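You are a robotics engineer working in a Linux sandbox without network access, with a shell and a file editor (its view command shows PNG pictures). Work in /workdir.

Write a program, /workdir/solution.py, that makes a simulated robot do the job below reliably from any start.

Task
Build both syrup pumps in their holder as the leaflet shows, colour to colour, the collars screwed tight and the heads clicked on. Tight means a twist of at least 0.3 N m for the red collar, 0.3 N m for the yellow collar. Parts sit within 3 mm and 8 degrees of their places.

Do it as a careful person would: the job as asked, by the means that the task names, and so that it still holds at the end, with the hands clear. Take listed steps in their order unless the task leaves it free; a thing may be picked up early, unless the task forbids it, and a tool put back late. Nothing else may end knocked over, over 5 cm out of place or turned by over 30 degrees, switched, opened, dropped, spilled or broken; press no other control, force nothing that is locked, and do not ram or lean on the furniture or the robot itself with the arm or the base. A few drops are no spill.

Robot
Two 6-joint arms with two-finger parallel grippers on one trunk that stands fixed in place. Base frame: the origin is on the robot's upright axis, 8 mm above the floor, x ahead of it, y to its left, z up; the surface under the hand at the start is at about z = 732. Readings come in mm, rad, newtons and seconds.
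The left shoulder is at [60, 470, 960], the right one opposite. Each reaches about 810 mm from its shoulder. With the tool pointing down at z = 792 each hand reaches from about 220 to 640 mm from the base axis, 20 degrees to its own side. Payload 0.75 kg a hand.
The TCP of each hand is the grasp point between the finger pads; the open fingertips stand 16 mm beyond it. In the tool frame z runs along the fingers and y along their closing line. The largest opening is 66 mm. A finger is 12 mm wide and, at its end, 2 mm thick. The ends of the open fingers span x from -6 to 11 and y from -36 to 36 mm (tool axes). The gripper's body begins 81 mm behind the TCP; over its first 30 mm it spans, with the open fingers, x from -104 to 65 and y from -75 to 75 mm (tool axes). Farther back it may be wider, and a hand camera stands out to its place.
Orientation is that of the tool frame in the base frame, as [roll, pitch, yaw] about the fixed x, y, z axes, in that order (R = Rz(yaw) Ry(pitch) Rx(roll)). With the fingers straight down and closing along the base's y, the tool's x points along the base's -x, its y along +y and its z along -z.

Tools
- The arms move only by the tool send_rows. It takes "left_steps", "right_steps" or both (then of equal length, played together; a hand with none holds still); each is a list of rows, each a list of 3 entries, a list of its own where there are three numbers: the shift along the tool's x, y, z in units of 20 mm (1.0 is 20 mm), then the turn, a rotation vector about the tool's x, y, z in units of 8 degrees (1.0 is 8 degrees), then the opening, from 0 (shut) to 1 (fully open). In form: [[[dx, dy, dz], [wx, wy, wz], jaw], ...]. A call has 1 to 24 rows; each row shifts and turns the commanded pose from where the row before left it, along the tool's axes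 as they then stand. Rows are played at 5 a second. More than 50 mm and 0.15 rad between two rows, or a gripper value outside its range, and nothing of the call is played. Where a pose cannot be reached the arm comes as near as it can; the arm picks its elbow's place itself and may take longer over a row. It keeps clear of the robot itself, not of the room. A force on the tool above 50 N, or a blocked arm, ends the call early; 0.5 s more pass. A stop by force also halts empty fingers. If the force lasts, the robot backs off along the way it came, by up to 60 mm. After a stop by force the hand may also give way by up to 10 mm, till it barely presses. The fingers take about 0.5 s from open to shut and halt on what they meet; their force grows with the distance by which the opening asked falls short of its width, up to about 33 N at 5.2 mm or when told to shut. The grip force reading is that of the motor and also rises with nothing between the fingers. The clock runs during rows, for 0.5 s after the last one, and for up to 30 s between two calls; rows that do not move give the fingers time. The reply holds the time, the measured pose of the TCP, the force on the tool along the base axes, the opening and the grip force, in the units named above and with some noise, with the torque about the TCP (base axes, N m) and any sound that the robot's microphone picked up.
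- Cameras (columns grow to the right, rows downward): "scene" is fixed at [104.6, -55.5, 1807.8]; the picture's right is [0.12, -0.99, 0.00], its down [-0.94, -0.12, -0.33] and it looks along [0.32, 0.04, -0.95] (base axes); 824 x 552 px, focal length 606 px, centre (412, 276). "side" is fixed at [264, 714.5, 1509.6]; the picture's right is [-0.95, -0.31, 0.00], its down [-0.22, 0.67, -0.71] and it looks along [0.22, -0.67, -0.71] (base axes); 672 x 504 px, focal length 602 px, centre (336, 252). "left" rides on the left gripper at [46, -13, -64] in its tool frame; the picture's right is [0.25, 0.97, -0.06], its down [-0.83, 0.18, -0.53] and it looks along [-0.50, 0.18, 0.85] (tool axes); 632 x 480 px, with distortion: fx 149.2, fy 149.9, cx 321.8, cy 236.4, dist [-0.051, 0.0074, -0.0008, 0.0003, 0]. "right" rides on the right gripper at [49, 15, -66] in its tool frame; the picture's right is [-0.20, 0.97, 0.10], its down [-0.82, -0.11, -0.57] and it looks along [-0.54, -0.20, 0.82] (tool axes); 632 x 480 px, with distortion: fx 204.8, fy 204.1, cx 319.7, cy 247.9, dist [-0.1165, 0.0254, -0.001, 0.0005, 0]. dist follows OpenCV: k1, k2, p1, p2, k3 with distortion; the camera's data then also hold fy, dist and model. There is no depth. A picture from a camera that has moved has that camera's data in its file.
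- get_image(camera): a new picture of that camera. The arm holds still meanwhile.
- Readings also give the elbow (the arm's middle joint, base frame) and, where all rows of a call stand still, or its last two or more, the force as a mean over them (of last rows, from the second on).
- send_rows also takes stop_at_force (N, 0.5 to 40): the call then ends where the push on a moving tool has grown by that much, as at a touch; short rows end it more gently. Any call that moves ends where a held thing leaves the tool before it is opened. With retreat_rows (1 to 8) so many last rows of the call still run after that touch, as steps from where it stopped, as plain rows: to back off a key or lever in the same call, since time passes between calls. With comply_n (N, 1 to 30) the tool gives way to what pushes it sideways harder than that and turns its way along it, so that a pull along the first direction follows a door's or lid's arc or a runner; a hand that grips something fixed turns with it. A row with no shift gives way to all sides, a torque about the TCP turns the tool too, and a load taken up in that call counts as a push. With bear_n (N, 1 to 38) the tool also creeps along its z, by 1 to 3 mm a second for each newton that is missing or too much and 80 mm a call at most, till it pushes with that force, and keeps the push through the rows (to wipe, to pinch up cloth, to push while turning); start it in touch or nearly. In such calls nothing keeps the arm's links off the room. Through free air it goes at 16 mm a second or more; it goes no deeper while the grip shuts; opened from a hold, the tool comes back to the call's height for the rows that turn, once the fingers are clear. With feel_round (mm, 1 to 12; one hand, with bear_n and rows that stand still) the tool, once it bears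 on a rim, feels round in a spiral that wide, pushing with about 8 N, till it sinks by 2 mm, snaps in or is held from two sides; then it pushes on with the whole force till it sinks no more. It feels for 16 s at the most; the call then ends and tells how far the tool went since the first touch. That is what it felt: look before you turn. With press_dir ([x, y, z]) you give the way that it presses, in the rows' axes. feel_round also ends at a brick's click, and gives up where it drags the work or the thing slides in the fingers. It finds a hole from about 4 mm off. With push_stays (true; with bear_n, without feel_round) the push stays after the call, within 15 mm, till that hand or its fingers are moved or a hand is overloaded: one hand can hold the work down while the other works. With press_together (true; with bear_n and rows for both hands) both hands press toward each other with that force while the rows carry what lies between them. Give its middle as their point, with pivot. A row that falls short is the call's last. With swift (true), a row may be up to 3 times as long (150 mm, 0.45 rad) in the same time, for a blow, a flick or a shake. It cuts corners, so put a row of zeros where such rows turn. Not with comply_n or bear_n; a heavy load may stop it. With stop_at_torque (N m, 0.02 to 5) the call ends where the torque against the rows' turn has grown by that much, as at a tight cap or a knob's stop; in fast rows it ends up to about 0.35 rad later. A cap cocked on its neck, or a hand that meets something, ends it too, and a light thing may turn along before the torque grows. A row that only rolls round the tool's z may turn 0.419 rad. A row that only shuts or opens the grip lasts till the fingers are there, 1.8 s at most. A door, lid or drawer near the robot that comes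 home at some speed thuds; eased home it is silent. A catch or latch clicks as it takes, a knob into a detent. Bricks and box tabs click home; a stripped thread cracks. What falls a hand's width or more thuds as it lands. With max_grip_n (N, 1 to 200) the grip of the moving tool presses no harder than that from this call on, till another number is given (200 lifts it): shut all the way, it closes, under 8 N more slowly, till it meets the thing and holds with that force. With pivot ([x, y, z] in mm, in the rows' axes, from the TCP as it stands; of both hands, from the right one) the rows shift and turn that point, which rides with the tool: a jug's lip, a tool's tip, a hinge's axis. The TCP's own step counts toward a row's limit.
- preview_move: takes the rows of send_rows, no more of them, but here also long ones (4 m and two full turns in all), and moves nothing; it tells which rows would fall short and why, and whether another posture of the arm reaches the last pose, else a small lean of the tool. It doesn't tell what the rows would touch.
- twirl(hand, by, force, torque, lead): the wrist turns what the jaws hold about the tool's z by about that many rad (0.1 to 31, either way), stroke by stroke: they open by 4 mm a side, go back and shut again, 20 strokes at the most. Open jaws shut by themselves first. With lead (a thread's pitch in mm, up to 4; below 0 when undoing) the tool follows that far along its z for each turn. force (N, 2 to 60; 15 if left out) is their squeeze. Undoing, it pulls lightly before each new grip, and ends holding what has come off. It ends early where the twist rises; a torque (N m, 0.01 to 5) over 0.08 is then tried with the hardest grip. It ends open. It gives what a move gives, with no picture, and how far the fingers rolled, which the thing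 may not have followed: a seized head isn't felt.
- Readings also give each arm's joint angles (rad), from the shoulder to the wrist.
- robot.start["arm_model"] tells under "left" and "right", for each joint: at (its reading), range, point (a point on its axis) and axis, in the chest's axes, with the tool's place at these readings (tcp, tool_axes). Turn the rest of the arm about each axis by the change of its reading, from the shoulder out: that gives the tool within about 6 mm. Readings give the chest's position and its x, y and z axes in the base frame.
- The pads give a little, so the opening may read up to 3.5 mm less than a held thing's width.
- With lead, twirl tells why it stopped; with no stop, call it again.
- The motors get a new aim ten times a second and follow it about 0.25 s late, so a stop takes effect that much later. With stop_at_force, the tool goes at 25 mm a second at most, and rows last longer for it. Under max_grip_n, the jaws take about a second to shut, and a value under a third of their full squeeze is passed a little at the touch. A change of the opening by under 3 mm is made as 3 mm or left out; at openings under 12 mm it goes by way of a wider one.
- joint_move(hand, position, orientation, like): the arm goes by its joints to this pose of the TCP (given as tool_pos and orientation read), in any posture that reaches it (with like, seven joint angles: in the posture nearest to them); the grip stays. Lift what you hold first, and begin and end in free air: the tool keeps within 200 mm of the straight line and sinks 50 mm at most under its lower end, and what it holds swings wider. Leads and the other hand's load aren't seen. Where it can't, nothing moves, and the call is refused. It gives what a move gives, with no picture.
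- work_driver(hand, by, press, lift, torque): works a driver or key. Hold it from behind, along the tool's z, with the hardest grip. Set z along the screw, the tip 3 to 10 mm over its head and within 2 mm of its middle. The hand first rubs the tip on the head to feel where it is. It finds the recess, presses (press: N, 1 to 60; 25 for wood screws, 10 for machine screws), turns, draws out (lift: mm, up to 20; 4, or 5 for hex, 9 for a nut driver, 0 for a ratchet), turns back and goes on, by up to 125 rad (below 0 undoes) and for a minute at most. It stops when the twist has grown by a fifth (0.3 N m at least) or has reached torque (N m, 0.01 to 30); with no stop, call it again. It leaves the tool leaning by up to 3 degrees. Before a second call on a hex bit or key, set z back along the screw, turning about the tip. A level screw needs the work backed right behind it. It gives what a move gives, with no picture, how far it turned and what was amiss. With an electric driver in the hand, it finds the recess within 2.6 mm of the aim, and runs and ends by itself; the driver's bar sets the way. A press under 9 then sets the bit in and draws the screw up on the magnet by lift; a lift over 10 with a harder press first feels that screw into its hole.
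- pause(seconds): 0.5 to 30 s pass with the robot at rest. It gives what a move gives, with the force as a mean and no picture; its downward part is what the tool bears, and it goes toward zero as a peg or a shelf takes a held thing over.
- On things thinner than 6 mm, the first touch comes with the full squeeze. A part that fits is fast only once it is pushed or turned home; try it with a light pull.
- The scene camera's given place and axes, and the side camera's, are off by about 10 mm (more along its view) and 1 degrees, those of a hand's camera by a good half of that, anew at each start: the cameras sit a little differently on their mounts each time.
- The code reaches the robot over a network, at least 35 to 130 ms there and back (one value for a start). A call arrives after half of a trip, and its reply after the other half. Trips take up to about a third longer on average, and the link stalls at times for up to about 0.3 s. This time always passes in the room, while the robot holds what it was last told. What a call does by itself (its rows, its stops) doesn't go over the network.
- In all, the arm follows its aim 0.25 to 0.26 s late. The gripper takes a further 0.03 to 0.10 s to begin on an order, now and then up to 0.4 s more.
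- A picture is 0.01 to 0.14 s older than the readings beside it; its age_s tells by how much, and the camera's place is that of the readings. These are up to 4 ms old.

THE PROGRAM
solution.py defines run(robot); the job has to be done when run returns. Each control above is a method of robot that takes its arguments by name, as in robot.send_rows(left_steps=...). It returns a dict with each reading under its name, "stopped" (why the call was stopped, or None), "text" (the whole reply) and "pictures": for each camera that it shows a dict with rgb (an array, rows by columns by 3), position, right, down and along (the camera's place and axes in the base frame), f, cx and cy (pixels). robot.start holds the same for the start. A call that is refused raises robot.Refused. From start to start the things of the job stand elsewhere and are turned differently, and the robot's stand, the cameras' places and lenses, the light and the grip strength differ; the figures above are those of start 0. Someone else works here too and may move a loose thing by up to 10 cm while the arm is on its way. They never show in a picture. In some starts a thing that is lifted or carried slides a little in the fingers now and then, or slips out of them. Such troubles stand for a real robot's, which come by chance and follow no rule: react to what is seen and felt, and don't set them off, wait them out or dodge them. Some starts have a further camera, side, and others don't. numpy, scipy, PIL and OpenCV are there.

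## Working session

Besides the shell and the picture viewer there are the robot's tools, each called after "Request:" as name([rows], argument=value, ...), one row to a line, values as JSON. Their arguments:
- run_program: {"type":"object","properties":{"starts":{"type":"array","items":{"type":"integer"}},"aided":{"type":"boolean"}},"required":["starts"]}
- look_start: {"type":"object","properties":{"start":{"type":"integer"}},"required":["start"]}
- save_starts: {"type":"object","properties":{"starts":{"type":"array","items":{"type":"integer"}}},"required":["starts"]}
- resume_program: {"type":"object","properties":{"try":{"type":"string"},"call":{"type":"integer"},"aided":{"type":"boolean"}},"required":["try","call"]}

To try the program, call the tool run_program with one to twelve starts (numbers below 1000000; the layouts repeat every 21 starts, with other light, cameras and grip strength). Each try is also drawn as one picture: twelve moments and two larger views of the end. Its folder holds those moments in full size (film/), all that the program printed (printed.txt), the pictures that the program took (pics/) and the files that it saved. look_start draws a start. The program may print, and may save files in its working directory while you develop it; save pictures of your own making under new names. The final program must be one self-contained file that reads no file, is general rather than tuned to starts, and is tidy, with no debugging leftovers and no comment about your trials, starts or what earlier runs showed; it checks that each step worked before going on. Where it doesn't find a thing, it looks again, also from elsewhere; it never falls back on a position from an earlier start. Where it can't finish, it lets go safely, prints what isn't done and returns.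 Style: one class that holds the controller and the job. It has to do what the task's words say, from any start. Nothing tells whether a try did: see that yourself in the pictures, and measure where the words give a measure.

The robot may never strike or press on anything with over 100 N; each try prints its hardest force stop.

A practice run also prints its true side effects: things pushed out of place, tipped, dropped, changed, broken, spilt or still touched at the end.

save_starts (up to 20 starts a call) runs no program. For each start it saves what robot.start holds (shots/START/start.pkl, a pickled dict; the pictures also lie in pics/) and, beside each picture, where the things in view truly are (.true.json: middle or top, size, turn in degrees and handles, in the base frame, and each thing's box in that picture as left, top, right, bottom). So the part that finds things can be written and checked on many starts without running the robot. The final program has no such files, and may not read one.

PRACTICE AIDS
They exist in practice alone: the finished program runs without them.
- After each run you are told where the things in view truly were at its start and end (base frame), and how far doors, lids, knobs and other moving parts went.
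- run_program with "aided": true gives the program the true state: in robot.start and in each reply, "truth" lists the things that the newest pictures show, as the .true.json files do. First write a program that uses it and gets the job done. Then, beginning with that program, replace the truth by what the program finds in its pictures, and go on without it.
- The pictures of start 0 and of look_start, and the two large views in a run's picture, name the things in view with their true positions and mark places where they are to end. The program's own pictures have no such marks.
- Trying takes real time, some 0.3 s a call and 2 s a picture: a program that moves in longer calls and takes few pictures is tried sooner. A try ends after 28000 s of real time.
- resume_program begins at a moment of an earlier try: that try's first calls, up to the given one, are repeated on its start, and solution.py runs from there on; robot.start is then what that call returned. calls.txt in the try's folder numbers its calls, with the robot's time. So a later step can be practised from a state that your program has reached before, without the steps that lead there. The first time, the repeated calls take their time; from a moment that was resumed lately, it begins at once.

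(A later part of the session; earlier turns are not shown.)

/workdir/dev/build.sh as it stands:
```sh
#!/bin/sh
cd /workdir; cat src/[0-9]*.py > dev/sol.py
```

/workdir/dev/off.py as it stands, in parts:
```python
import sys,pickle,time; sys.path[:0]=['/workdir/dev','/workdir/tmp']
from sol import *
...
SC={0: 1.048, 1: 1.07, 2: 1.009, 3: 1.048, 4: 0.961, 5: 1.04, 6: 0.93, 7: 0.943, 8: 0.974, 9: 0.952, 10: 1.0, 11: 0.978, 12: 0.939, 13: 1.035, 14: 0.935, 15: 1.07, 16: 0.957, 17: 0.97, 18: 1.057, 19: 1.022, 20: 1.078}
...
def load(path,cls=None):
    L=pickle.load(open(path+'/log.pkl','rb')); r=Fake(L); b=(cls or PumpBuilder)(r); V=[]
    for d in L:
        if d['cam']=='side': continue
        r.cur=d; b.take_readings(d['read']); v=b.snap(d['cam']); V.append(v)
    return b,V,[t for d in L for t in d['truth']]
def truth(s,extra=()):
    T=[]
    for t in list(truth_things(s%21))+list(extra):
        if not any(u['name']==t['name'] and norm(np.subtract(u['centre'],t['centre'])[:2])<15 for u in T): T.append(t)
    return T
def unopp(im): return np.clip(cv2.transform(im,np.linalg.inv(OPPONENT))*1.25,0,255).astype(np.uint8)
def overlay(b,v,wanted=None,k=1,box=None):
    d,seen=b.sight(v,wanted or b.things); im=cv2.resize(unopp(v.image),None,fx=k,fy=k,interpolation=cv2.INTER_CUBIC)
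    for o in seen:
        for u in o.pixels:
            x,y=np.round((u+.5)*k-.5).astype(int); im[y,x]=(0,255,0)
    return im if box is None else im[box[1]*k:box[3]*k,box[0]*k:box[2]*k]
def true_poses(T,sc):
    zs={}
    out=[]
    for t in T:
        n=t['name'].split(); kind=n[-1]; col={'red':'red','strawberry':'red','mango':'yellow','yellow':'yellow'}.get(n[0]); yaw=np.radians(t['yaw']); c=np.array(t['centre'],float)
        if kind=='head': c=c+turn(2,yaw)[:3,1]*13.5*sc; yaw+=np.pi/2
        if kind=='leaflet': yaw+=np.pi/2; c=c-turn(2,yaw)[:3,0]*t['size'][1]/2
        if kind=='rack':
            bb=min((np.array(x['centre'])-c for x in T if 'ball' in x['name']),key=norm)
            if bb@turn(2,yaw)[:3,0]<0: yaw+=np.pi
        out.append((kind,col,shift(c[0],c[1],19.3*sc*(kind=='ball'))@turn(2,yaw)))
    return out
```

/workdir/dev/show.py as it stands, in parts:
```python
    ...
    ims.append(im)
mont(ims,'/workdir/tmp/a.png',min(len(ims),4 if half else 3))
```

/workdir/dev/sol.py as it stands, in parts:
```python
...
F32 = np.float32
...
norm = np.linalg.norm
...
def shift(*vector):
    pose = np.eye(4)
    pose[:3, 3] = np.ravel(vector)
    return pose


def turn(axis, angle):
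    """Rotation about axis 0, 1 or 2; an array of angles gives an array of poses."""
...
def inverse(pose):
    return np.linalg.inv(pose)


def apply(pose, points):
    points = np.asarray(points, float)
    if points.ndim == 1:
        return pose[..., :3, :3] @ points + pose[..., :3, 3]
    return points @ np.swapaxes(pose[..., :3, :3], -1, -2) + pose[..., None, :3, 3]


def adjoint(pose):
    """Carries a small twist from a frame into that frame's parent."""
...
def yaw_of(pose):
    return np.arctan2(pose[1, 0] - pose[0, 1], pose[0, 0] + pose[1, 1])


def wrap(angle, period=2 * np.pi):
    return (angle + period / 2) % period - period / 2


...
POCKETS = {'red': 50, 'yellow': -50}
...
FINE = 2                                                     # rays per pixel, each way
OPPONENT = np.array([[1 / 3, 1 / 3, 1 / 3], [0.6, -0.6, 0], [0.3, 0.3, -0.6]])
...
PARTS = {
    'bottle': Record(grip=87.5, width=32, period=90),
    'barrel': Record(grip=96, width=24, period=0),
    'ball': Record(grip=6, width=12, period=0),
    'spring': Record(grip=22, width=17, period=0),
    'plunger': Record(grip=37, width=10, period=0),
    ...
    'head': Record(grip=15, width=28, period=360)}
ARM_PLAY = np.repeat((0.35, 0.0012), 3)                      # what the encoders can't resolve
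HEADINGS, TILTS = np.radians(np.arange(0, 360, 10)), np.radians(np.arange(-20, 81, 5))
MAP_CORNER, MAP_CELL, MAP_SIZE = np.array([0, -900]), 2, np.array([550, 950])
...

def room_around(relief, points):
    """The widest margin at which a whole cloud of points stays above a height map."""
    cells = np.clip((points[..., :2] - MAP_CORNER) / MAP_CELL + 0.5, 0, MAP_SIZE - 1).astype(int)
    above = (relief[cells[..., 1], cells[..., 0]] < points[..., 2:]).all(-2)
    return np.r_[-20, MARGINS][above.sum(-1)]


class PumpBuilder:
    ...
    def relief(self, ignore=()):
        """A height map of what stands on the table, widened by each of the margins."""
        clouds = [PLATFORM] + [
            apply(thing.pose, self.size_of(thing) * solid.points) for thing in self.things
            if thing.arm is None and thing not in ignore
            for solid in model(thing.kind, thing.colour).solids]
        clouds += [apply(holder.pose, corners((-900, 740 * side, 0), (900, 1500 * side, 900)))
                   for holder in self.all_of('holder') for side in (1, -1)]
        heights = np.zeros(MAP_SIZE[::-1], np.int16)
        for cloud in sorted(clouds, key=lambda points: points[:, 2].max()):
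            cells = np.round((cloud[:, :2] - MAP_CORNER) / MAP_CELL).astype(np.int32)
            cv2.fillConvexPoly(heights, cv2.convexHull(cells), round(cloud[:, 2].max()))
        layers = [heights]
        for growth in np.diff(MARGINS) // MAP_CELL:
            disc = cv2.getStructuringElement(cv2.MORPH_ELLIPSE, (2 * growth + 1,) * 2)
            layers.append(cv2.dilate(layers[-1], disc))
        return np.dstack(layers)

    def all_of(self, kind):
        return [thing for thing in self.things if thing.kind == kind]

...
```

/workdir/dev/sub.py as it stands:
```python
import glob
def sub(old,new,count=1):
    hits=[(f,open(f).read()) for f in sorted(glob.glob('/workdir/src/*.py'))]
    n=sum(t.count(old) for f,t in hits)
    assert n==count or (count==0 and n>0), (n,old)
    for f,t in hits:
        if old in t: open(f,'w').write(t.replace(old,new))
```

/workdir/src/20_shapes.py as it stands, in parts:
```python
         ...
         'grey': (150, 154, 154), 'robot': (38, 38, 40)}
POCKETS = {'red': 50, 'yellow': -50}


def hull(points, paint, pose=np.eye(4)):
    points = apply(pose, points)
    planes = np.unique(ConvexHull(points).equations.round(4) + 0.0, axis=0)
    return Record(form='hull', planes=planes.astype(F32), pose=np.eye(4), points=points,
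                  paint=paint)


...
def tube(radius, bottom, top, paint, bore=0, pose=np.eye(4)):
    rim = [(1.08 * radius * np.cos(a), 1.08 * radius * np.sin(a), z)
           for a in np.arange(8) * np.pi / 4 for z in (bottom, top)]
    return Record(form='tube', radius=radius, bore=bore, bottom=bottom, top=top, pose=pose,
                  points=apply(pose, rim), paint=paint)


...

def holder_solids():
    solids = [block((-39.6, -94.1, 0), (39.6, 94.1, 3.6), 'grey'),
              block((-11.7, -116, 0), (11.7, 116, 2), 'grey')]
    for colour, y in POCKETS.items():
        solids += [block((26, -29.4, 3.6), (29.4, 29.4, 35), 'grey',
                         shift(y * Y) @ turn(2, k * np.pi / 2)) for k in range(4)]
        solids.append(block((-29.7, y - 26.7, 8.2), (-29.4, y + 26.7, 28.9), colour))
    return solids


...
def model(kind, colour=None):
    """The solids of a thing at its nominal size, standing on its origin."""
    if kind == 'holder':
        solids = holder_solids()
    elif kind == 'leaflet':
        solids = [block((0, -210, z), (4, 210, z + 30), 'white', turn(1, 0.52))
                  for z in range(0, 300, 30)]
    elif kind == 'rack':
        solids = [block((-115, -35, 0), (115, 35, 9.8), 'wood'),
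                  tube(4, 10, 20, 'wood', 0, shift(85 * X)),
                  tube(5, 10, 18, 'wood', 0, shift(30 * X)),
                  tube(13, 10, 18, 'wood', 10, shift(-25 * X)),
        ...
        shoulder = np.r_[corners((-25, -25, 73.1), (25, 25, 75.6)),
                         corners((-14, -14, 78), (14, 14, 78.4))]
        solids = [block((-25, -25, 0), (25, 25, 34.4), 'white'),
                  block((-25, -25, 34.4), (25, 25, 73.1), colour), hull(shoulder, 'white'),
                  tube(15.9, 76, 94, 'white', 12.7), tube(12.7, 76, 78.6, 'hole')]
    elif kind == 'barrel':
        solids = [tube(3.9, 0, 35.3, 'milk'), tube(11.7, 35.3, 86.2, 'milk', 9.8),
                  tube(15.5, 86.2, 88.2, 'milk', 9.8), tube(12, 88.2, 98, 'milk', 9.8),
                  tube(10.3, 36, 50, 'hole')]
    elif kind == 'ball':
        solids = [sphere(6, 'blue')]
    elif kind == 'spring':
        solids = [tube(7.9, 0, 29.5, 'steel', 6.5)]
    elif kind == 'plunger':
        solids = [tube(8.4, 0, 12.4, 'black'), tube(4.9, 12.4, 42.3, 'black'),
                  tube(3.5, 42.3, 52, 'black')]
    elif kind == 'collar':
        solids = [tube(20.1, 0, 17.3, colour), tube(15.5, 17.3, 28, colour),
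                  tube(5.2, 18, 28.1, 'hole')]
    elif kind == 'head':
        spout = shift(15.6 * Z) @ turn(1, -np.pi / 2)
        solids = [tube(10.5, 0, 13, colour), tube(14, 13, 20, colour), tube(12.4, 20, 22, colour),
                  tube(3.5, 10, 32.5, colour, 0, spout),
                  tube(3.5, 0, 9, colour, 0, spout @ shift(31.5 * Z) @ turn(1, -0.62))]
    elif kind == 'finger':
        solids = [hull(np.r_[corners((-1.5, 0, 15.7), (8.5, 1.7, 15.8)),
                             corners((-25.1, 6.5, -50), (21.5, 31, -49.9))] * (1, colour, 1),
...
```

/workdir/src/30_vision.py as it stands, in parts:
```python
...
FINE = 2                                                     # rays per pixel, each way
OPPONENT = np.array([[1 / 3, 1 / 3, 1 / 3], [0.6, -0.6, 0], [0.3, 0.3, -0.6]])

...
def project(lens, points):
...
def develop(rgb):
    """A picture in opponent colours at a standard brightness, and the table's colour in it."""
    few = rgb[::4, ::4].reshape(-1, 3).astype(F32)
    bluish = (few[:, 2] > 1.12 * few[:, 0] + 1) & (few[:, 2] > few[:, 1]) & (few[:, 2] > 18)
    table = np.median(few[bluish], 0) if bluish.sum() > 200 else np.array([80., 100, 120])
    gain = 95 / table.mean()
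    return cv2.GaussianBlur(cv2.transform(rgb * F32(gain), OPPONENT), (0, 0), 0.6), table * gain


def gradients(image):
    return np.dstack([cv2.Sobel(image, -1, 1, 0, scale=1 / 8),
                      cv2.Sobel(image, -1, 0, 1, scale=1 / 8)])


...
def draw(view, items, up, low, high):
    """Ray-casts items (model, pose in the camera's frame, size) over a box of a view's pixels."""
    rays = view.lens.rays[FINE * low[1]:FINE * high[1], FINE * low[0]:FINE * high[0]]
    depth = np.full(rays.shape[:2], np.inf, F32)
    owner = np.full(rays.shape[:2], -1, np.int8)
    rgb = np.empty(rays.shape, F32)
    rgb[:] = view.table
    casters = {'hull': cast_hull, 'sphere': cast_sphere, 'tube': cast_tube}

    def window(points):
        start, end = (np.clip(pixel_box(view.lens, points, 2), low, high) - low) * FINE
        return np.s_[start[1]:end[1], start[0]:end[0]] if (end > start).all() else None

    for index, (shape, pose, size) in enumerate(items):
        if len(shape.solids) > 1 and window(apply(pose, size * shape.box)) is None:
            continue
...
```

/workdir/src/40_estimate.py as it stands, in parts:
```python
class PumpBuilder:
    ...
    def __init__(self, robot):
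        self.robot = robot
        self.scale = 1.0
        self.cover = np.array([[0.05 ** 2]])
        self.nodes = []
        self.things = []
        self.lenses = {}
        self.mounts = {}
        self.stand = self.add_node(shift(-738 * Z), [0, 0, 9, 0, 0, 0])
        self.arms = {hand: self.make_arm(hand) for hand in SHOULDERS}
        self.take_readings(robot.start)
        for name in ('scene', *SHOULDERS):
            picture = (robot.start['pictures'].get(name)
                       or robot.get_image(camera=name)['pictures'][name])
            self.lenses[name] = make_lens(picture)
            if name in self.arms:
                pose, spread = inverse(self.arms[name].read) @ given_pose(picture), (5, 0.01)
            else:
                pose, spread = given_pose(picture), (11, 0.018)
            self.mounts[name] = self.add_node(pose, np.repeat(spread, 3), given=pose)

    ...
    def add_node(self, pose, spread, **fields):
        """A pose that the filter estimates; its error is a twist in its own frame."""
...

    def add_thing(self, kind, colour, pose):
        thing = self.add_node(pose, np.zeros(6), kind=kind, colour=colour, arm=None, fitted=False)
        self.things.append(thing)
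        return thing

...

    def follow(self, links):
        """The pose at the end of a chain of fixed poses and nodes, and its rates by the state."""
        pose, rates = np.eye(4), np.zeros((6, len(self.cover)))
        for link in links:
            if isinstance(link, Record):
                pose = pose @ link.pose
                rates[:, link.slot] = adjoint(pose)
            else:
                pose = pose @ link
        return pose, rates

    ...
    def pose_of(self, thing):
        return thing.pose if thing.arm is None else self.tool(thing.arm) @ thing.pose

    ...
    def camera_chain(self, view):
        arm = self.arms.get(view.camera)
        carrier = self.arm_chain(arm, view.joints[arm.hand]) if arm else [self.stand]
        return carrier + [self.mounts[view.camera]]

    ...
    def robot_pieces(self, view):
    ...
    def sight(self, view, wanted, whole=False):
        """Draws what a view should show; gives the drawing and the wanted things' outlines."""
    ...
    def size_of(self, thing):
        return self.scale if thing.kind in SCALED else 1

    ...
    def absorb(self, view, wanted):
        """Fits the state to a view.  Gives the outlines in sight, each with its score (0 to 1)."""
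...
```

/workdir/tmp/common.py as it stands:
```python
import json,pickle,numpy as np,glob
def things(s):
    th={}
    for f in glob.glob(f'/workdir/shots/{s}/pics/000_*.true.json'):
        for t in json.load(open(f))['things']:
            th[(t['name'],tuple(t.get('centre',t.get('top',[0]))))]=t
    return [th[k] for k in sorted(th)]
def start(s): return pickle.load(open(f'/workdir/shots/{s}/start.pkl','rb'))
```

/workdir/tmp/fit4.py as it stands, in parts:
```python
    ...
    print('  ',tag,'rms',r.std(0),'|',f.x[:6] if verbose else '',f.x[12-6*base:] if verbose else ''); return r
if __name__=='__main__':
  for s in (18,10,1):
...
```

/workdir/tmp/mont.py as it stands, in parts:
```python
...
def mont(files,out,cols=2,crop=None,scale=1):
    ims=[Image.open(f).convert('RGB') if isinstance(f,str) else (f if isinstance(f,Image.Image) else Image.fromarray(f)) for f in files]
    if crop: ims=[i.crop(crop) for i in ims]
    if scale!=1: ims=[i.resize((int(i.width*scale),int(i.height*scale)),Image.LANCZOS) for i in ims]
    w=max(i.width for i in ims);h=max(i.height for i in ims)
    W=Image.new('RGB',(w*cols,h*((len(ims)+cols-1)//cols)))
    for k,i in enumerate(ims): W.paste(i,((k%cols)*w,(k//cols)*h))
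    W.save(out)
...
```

View /workdir/tmp/b.png

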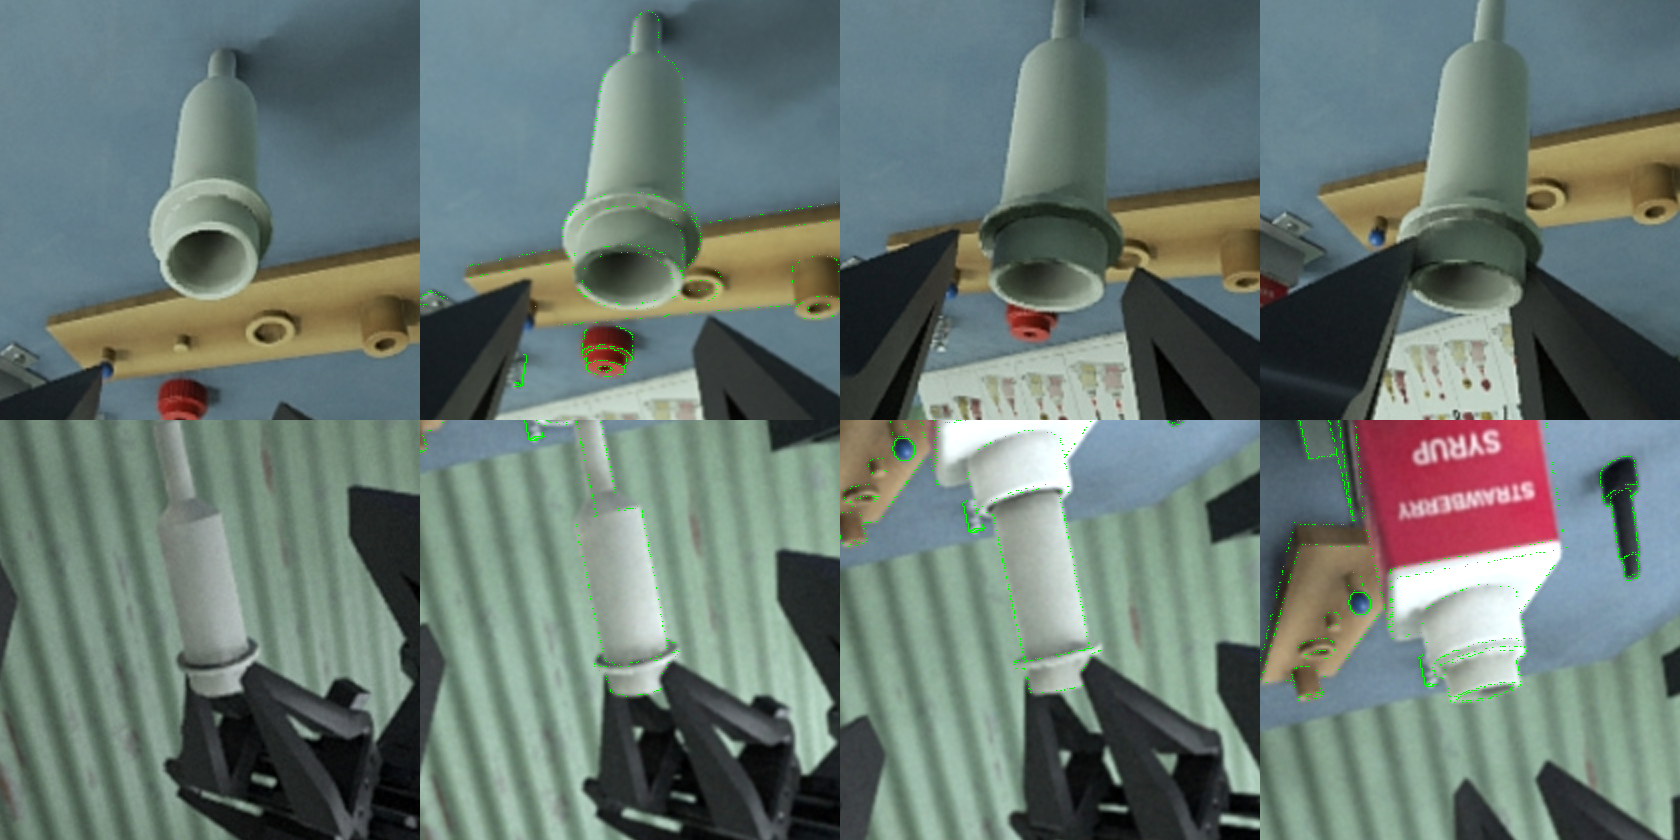

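```bash
cd /workdir && export OPENBLAS_NUM_THREADS=1 && python - <<'EOF'
import sys; sys.path.insert(0,'dev')
from sub import sub
sub("""                  tube(10.3, 36, 50, 'hole')]""","""                  hull(np.r_[tube(3.7, 29, 30, 'milk').points,
                             tube(11, 35.5, 36, 'milk').points], 'milk')]""")
sub("POCKETS = {'red': 50, 'yellow': -50}\n","TABLE_PAINT = np.array([83., 95, 107])\nCOLOURS = ('red', 'yellow')\n")
sub("""def holder_solids():
""","""def holder_solids(left_colour):
""")
sub("""    for colour, y in POCKETS.items():
""","""    for colour in COLOURS:
        y = 50 if colour == left_colour else -50
""")
sub("solids = holder_solids()","solids = holder_solids(colour)")
sub("np.array([80., 100, 120])","TABLE_PAINT")
sub("    rgb[:] = view.table\n","    rgb[:] = TABLE_PAINT\n")
sub("""                          OPPONENT)
    return Record(low""","""                          OPPONENT * view.table / TABLE_PAINT)
    return Record(low""")
sub("""def gradients(image):""",'''def classify(image, table):
    """The index in HUES of each pixel, judged against the table's colour."""
    rgb = np.maximum(cv2.transform(image, inverse(OPPONENT * table)), 0)
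    red, green, blue = cv2.split(np.log(rgb + 0.1))
    warm, pink, light = red - blue, red - green, (red + green + blue) / 3
    return np.argmax([warm < -0.17, (pink > 0.35) & (pink > 0.65 * warm),
                      (warm > 0.5) & (pink < 0.33 * warm), warm > 0.5,
                      light < np.where(warm > 0.04, -0.4, -0.7), warm > 0.12, warm <= 0.12],
                     0).astype(np.uint8)


def gradients(image):''')
sub("OPPONENT = np.array(","HUES = ('blue', 'red', 'yellow', 'wood', 'dark', 'pale', 'table', 'explained')\nOPPONENT = np.array(")
sub("""ARM_PLAY =""","""# hue (None: its colour), height: what gives a thing away.  rests: the pitches at which it can rest.
LOOKS = {
    'holder': Record(hue='pale', height=8, rests=(0,), yaws=range(-20, 21, 5)),
    'rack': Record(hue='wood', height=9, rests=(0,), yaws=range(0, 360, 6)),
    'leaflet': Record(hue='pale', height=5, rests=(0,), yaws=range(-30, 31, 3)),
    'bottle': Record(hue=None, height=50, rests=(0, 90), yaws=range(0, 90, 18)),
    'collar': Record(hue=None, height=15, rests=(0, 90, 180), yaws=(0,)),
    'head': Record(hue=None, height=15, rests=(0, 180), yaws=range(0, 360, 15)),
    'barrel': Record(hue='pale', height=70, rests=(0, 86, 180), yaws=(0,)),
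    'plunger': Record(hue='dark', height=10, rests=(0, 95), yaws=(0,)),
    'ball': Record(hue='blue', height=6, rests=(0,), yaws=(0,)),
    'spring': Record(hue='pale', height=15, rests=(0, 90), yaws=(0,))}
GRID_CELL = 3
GRID = np.dstack(np.meshgrid(np.arange(190, 940, GRID_CELL), np.arange(-750, 800, GRID_CELL)))
ARM_PLAY =""")
sub("""def room_around(""",'''def fill(image, cells, value):
    cv2.fillConvexPoly(image, cv2.convexHull(np.round(cells).astype(np.int32)), value)


def footprint_filter(clouds):
    """A filter that answers to the ground that these clouds cover, against a border round it."""
    half = int(abs(np.vstack(clouds)[:, :2]).max() / GRID_CELL) + 6
    inside = np.zeros((2 * half + 1,) * 2, F32)
    for cloud in clouds:
        fill(inside, cloud[:, :2] / GRID_CELL + half, 1)
    border = cv2.dilate(inside, np.ones((9, 9))) - cv2.dilate(inside, np.ones((3, 3)))
    return inside / inside.sum() - 0.7 * border / border.sum()


def room_around(''')
sub("""            cells = np.round((cloud[:, :2] - MAP_CORNER) / MAP_CELL).astype(np.int32)
            cv2.fillConvexPoly(heights, cv2.convexHull(cells), round(cloud[:, 2].max()))""",
"""            fill(heights, (cloud[:, :2] - MAP_CORNER) / MAP_CELL, round(cloud[:, 2].max()))""")
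sub("""        self.things = []
""","""        self.things = []
        self.missing = [
            self.add_node(np.eye(4), np.zeros(6), kind=kind, arm=None, pump=None,
                          colour=colour if looks.hue is None or kind == 'holder' else None)
            for kind, looks in LOOKS.items()
            for colour in COLOURS[:1 if kind in ('holder', 'leaflet') else 2]]
""")
p='src/40_estimate.py'; t=open(p).read(); a=t.index('    def add_thing('); b=t.index('    def follow(')
t=t[:a]+'''    def put(self, thing, pose, shifts, turns):
        """Starts a thing's estimate afresh."""
        thing.pose = pose
        self.cover[thing.slot] = self.cover[:, thing.slot] = 0
        self.loosen([thing], shifts, turns)

    def loosen(self, things, shifts, turns, about=None):
        """Lets things have moved as one, about the first one's foot or in the frame given."""
        about = shift(self.pose_of(things[0])[:3, 3]) if about is None else about
        carry = np.zeros((len(self.cover), 6))
        for thing in things:
            carry[thing.slot] = adjoint(inverse(self.pose_of(thing)) @ about)
        spread = np.r_[np.broadcast_to(shifts, 3), np.broadcast_to(turns, 3)]
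        self.cover += carry * spread ** 2 @ carry.T

    def remember(self):
        return self.scale, self.cover.copy(), [node.pose for node in self.nodes]

    def recall(self, state):
        self.scale, self.cover = state[0], state[1].copy()
        for node, pose in zip(self.nodes, state[2]):
            node.pose = pose

'''+t[b:]
open(p,'w').write(t)
EOF
cat > src/45_find.py <<'EOF'

    # ------------------------------------------------------------ finding

    def search(self, views, things):
        """Looks for missing things in the parts of these views that nothing known explains."""
        for view in views:
            view.hues = classify(view.image, view.table)
            self.explain(view, self.sight(view, [], whole=True)[0])
        for thing in things:
            self.things.append(thing)
            (self.missing if self.find(thing, views) else self.things).remove(thing)

    def explain(self, view, drawing):
        if drawing is not None:
            drawn, seen = self.hues_of(view, drawing)
            for hue in range(HUES.index('table')):
                near = cv2.dilate(np.uint8(drawn == hue), np.ones((7, 7)))
                seen[(seen == hue) & (near > 0)] = HUES.index('explained')

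    def hues_of(self, view, drawing):
        (x, y), (height, width) = drawing.low, drawing.image.shape[:2]
        return classify(drawing.image, view.table), view.hues[y:y + height, x:x + width]

    def likeness(self, view, outline):
        """The share of a thing's drawn pixels that are seen in their hue."""
        drawn, seen = self.hues_of(view, outline.drawing)
        own = outline.drawing.owner[::FINE, ::FINE] == outline.index
        return (drawn == seen)[own].sum() / max(own.sum(), 1)

    def find(self, thing, views):
        """Tries the likely poses of a thing, and keeps the one that the views bear out best."""
        start, best_score, best = self.remember(), 0.3, None
        for pose in self.likely_poses(thing, views):
            if best_score > 0.6 and norm((pose - best[0])[:2, 3]) > 60:
                continue
            lying = abs(pose[2, 2]) < 0.5
            self.put(thing, pose, (0, 0, 0.4 + lying), (0.004 + 0.05 * lying,) * 2 + (0.15,))
            self.loosen([thing], np.array([1, 1, 0]) * (5 + model(thing.kind, thing.colour).radius / 8), 0)
            ranked = sorted(views, key=lambda view: -self.worth(view, thing))
            scores = [self.confirm(view, thing) for view in ranked[:4] if self.worth(view, thing)]
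            score = sum(scores) / max(len(scores), min(len(views), 2))
            if score > best_score and not self.overlaps(thing):
                best_score, best = score, (pose, self.remember(), ranked[4:])
            self.recall(start)
        if best:
            self.recall(best[1])
            for view in best[2]:
                self.absorb(view, [thing])
            for view in views:
                self.explain(view, self.sight(view, [thing])[0])
        return best_score if best else 0

    def confirm(self, view, thing):
        return sum(outline.score * np.sqrt(self.likeness(view, outline))
                   for outline in self.absorb(view, [thing]))

    def middle_of(self, thing):
        return apply(self.pose_of(thing),
                     self.size_of(thing) * model(thing.kind, thing.colour).middle)

    def overlaps(self, thing):
        return any(norm(self.middle_of(thing) - self.middle_of(other)) < 11
                   for other in self.things if other is not thing and other.kind in PARTS)

    def worth(self, view, thing):
        """How large a view shows a thing; little if its hue isn't there."""
        spot = apply(thing.pose, LOOKS[thing.kind].height * self.scale * Z)
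        camera = self.follow(self.camera_chain(view))[0]
        hue = self.hues_at(view, spot[None, None])[0, 0]
        there = hue == HUES.index(LOOKS[thing.kind].hue or thing.colour)
        return (hue < len(HUES)) * (0.3 + there) * view.lens.focal[0] / norm(spot - camera[:3, 3])

    def hues_at(self, view, points):
        """The hues in which a view shows an array of points; len(HUES) outside the picture."""
        local = apply(inverse(self.follow(self.camera_chain(view))[0]), points)
        return cv2.remap(view.hues, project(view.lens, local).astype(F32), None, cv2.INTER_NEAREST,
                         borderValue=len(HUES))

    def ground(self, thing):
        """The height at which a thing would rest in each cell of the search grid."""
        heights = np.zeros(GRID.shape[:2], F32)
        for base in self.all_of('holder') + self.all_of('rack') if thing.kind in PARTS else ():
            solids = model(base.kind, base.colour).solids
            for solid in solids[:2 if (base.kind, thing.kind) == ('rack', 'ball') else 1]:
                cloud = apply(base.pose, self.scale * solid.points)
                fill(heights, (cloud[:, :2] - GRID[0, 0]) / GRID_CELL,
                     self.scale * solid.points[:, 2].max())
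        return heights

    def search_area(self, thing):
        if thing.kind == 'holder' or not self.all_of('holder'):
            return (abs(GRID - (520, 0)) < (160, 400)).all(-1)
        x, y, _ = np.moveaxis(apply(inverse(self.table_frame()), np.pad(GRID, [(0, 0), (0, 0), (0, 1)])), -1, 0)
        return (abs(y) < 700) & (x < 420) & ((x > 150) | (thing.kind != 'leaflet'))

    def table_frame(self):
        holder = self.all_of('holder')[0].pose
        return shift(holder[:3, 3]) @ turn(2, wrap(yaw_of(holder), np.pi))

    def likely_poses(self, thing, views):
        """Poses at which the views agree that the thing's hue fills its footprint."""
        looks, shape, size = LOOKS[thing.kind], model(thing.kind, thing.colour), self.size_of(thing)
        ground, area, ranked = self.ground(thing), self.search_area(thing), []
        for pitch in looks.rests:
            rest = turn(1, np.radians(pitch)) @ shift(-size * shape.middle)
            lowest = min(apply(rest, size * solid.points)[:, 2].min() for solid in shape.solids)
            rest[2, 3] -= lowest / (1.08 if pitch % 180 and thing.kind != 'bottle' else 1)
            points = np.dstack([GRID, ground + apply(rest, looks.height * size * Z)[2]])
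            hues = np.array([self.hues_at(view, points) for view in views])
            asked = (hues < len(HUES)).sum(0) - 0.6 * (hues == HUES.index('explained')).sum(0)
            share = F32((hues == HUES.index(looks.hue or thing.colour)).sum(0)
                        / np.maximum(asked, 0.7 + 0.3 * len(views)))
            poses = turn(2, np.radians(range(0, 360, 20) if pitch % 180 else looks.yaws)) @ rest
            votes = area * np.array([cv2.filter2D(share, -1, footprint_filter(
                [apply(pose, size * solid.points) for solid in shape.solids])) for pose in poses])
            for _ in range(4):
                cell = np.unravel_index(votes.max(0).argmax(), area.shape)
                here = votes[:, cell[0], cell[1]]
                ranked += [(here[k], shift(*GRID[cell], ground[cell]) @ poses[k])
                           for k in np.argsort(-here)[:5 if thing.kind == 'bottle' else 3]]
                votes[:, norm(GRID - GRID[cell], axis=2) < 0.5 * shape.radius + 10] = 0
        ranked.sort(key=lambda entry: -entry[0])
        return [pose for vote, pose in ranked if vote > max(0.06, 0.35 * ranked[0][0])]

EOF
python - <<'EOF'
import sys; sys.path.insert(0,'/workdir/dev')
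from sub import sub
sub("                outline.drawing = drawing\n","")
sub("            outline.zoom = view.lens","            outline.drawing = drawing\n            outline.zoom = view.lens")
EOF
sh dev/build.sh
cat > tmp/t4.py <<'EOF'
import sys; sys.path.insert(0,'/workdir/dev')
from off import *
class B(PumpBuilder):
    def find(s,t,V):
        s.log=[]; t0=time.time(); r=super().find(t,V); t.sc=r; t.dt=time.time()-t0; return r
    def confirm(s,v,t):
        r=super().confirm(v,t); s.log.append((t.pose[:3,3].round(),round(t.pose[2,2],1),round(r,2))); return r
def report(b,s,ex):
    T=truth(s,ex); out=[]
    E={}
    for t in b.things:
        c=b.middle_of(t)-b.stand.pose[:3,3]; C=[x for x in T if t.kind in x['name'] and (t.colour is None or x['name'].split()[0] in {'red':('red','strawberry'),'yellow':('yellow','mango')}[t.colour])]
        E[id(t)]=min((x['centre']-c for x in C),key=norm) if C else None
    m=np.median([e for e in E.values() if e is not None],0)
    for t in b.things:
        e=E[id(t)]; e=0 if e is None else norm(e-m); out.append(f"{t.kind[:4]}{t.sc:.2f}"+('' if t.pose[2,2]>.9 else 'L')+(f'!{e:.0f}' if e>4 else ''))
    print(s,'off',m.round(),f'sc {b.scale/SC[s%21]:.3f}',*out,'MISSING' if b.missing else '',*[t.kind for t in b.missing])
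if __name__=='__main__':
  for s in map(int,sys.argv[1:]):
    b,V,ex=load(glob.glob(f'runs/*_start{s}')[0] if (glob:=__import__('glob')) else 0,B); t0=time.time()
    b.search(V[:1],[t for t in b.missing if t.kind in('holder','rack','bottle','collar','head')]); n=len(b.things); t1=time.time()
    for i in (5,8,6,4,3,1,7,2):
        for v in (V[i],V[i+8]): b.absorb(v,b.things+[p for p in b.robot_pieces(v) if p.kind=='finger' and p.arm.hand==v.camera])
    b.search(V,list(b.missing)); print(n,f'{t1-t0:.0f}+{time.time()-t1:.0f}s',end=' '); report(b,s,ex)
    mont([overlay(b,V[i]) for i in (0,3,5,8,13,14)],'tmp/a.png',3,scale=.85)
EOF
(python tmp/t4.py 42 43 44 > tmp/o1.txt 2>&1 & python tmp/t4.py 45 46 47 > tmp/o2.txt 2>&1; wait); cat tmp/o1.txt tmp/o2.txt
```

```text
8 4+18s 42 off [-6.  1. -1.] sc 1.005 hold0.71 rack0.87!4 rack0.91 bott0.77 coll0.97L coll0.85L head0.96 head0.97 leaf0.74!22 bott0.63 ball0.79 ball0.86 spri0.51 spri0.50!5 MISSING barrel barrel plunger plunger
8 4+14s 43 off [-3. -2.  1.] sc 1.013 hold0.78 rack0.86!6 rack0.83!5 bott0.84!5 coll0.95L coll0.94L!6 head0.95 head0.87 leaf0.88!12 bott0.62!9 barr0.86!6 barr0.90!4 plun0.80 ball0.83!5 ball0.82 spri0.62!8 spri0.40 MISSING plunger
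9 4+13s 44 off [ 0. -7.  1.] sc 1.004 hold0.86 rack0.90 rack0.81 bott0.85 bott0.74 coll0.91L coll0.79 head0.97 head0.90 leaf0.69!29 barr0.92 barr0.61 plun0.89 ball0.81 ball0.87 spri0.57 spri0.58 MISSING plunger
6 4+16s 45 off [ -5. -12.   3.] sc 1.003 hold0.95 rack0.84 rack0.73!6 coll0.92L head0.65 head0.79 leaf0.69!25 bott0.62 bott0.68!5 coll0.81!7 barr0.82!5 barr0.88!4 plun0.73 ball0.72 spri0.67!6 spri0.42 MISSING plunger ball
8 4+15s 46 off [-6. -6.  0.] sc 1.001 hold0.85 rack0.88!5 rack0.89!4 bott0.84!4 coll0.99L coll0.97!4 head0.98 head0.89!6 leaf0.71!25 bott0.71!6 barr0.85!6 barr0.55 plun0.87 ball0.79 ball0.77 spri0.76!4 MISSING plunger spring
9 4+12s 47 off [ 1. -0.  2.] sc 1.002 hold0.74 rack0.92 rack0.92 bott0.87 bott0.82 coll0.95L coll0.86 head0.98 head0.92 leaf0.68 barr0.74 barr0.40L!225 plun0.92 plun0.83 ball0.73 spri0.68 MISSING ball spring
```

```bash
cd /workdir && export OPENBLAS_NUM_THREADS=1 && python - <<'EOF'
import sys; sys.path.insert(0,'/workdir/dev')
from sub import sub
sub("""        solids = [tube(20.1, 0, 17.3, colour), tube(15.5, 17.3, 28, colour),
                  tube(5.2, 18, 28.1, 'hole')]""","""        solids = [tube(20.1, 0, 15, colour, 16.6), tube(20.1, 15, 17.3, colour, 12.8),
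                  tube(15.5, 17.3, 28, colour, 12.8), tube(13, 25, 28, colour),
                  tube(5.2, 24.9, 28.1, 'hole')]""")
sub("score = sum(scores) / max(len(scores), min(len(views), 2))\n","score = sum(scores) / max(len(scores), min(len(views), 2)) - 0.06 * (pose[2, 2] < 0.5)\n")
sub("for pitch in looks.rests:","for pitch in looks.rests[:len(views)]:")
p='tmp/t4.py'; t=open(p).read()
t=t.replace("""    for t in b.things:
        e=E[id(t)]; e=0 if e is None else norm(e-m)""","""    G=[t for t in b.things if E[id(t)] is not None and norm(E[id(t)]-m)<12 and t.kind!='leaflet']; A=lambda t: np.c_[np.eye(3),np.cross(np.eye(3),b.middle_of(t)).T]
    x=np.linalg.lstsq(np.vstack([A(t) for t in G]),np.hstack([E[id(t)] for t in G]),rcond=None)[0]
    for t in b.things:
        e=E[id(t)]; e=0 if e is None else norm(e-A(t)@x)""").replace("e>4","e>2.5").replace("t.dt=time.time()-t0;","t.log=s.log;")
t=t.replace("    mont([over","""    if len(sys.argv)==2:
        for t in b.missing: print(t.kind,[tuple(p[:3,3].round().astype(int).tolist()) for p in b.likely_poses(t,V)][:8],[x[2] for x in t.log[:12]]); print([(x['centre'],x['size']) for x in truth(s,ex) if t.kind in x['name']])
        P=np.uint8([(0,0,255),(255,0,0),(255,255,0),(160,110,50),(0,0,0),(255,255,255),(90,120,140),(90,170,90)]); mont([im for i in (0,3,13) for im in (overlay(b,V[i]),P[V[i].hues])],'tmp/a.png',2)
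    if 0: mont([over""")
open(p,'w').write(t)
EOF
sh dev/build.sh; python tmp/t4.py 42 | sed 's/np.float64//g'
```

```text
8 2+18s 42 off [ 1.  1. -1.] sc 1.004 hold0.71 rack0.87 rack0.91 bott0.77 coll0.93 coll0.87 head0.96 head0.97 leaf0.71!23 bott0.66 ball0.70 ball0.85 spri0.50 spri0.49 MISSING barrel barrel plunger plunger
barrel [(670, 81, 103), (223, -699, 103), (400, 105, 10), (556, 135, 10), (478, 114, 103), (714, 147, 10), (838, -612, 0), (295, 645, 0)] [(0.28), (0.21), (0.15), (0.0), (0.0), (0.0), (0.0), (0.0), (0.0), (0.05), (0.0), (0.3)]
[([462.0, -70.0, 784.0], [33.0, 31.0, 103.0]), ([659.0, 68.0, 784.0], [33.0, 31.0, 103.0])]
barrel [(670, 81, 103), (223, -699, 103), (400, 105, 10), (556, 135, 10), (478, 114, 103), (714, 147, 10), (838, -612, 0), (295, 645, 0)] [(0.28), (0.21), (0.15), (0.0), (0.0), (0.0), (0.0), (0.0), (0.0), (0.05), (0.0), (0.3)]
[([462.0, -70.0, 784.0], [33.0, 31.0, 103.0]), ([659.0, 68.0, 784.0], [33.0, 31.0, 103.0])]
plunger [(190, -72, 0), (195, -84, 10), (185, -84, 10), (190, 42, 0), (195, -30, 10), (190, 126, 0), (190, -39, 0), (195, -54, 10)] [(0.0), (0.13), (0.26), (0.0), (0.0), (0.0), (0.06), (0.02), (0.05), (0.06), (0.0), (0.23)]
[([395.0, -467.0, 760.0], [18.0, 18.0, 55.0]), ([516.0, 41.0, 764.0], [18.0, 18.0, 55.0])]
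plunger [(190, -72, 0), (195, -84, 10), (185, -84, 10), (190, 42, 0), (195, -30, 10), (190, 126, 0), (190, -39, 0), (195, -54, 10)] [(0.0), (0.13), (0.26), (0.0), (0.0), (0.0), (0.06), (0.02), (0.05), (0.06), (0.0), (0.23)]
[([395.0, -467.0, 760.0], [18.0, 18.0, 55.0]), ([516.0, 41.0, 764.0], [18.0, 18.0, 55.0])]
```

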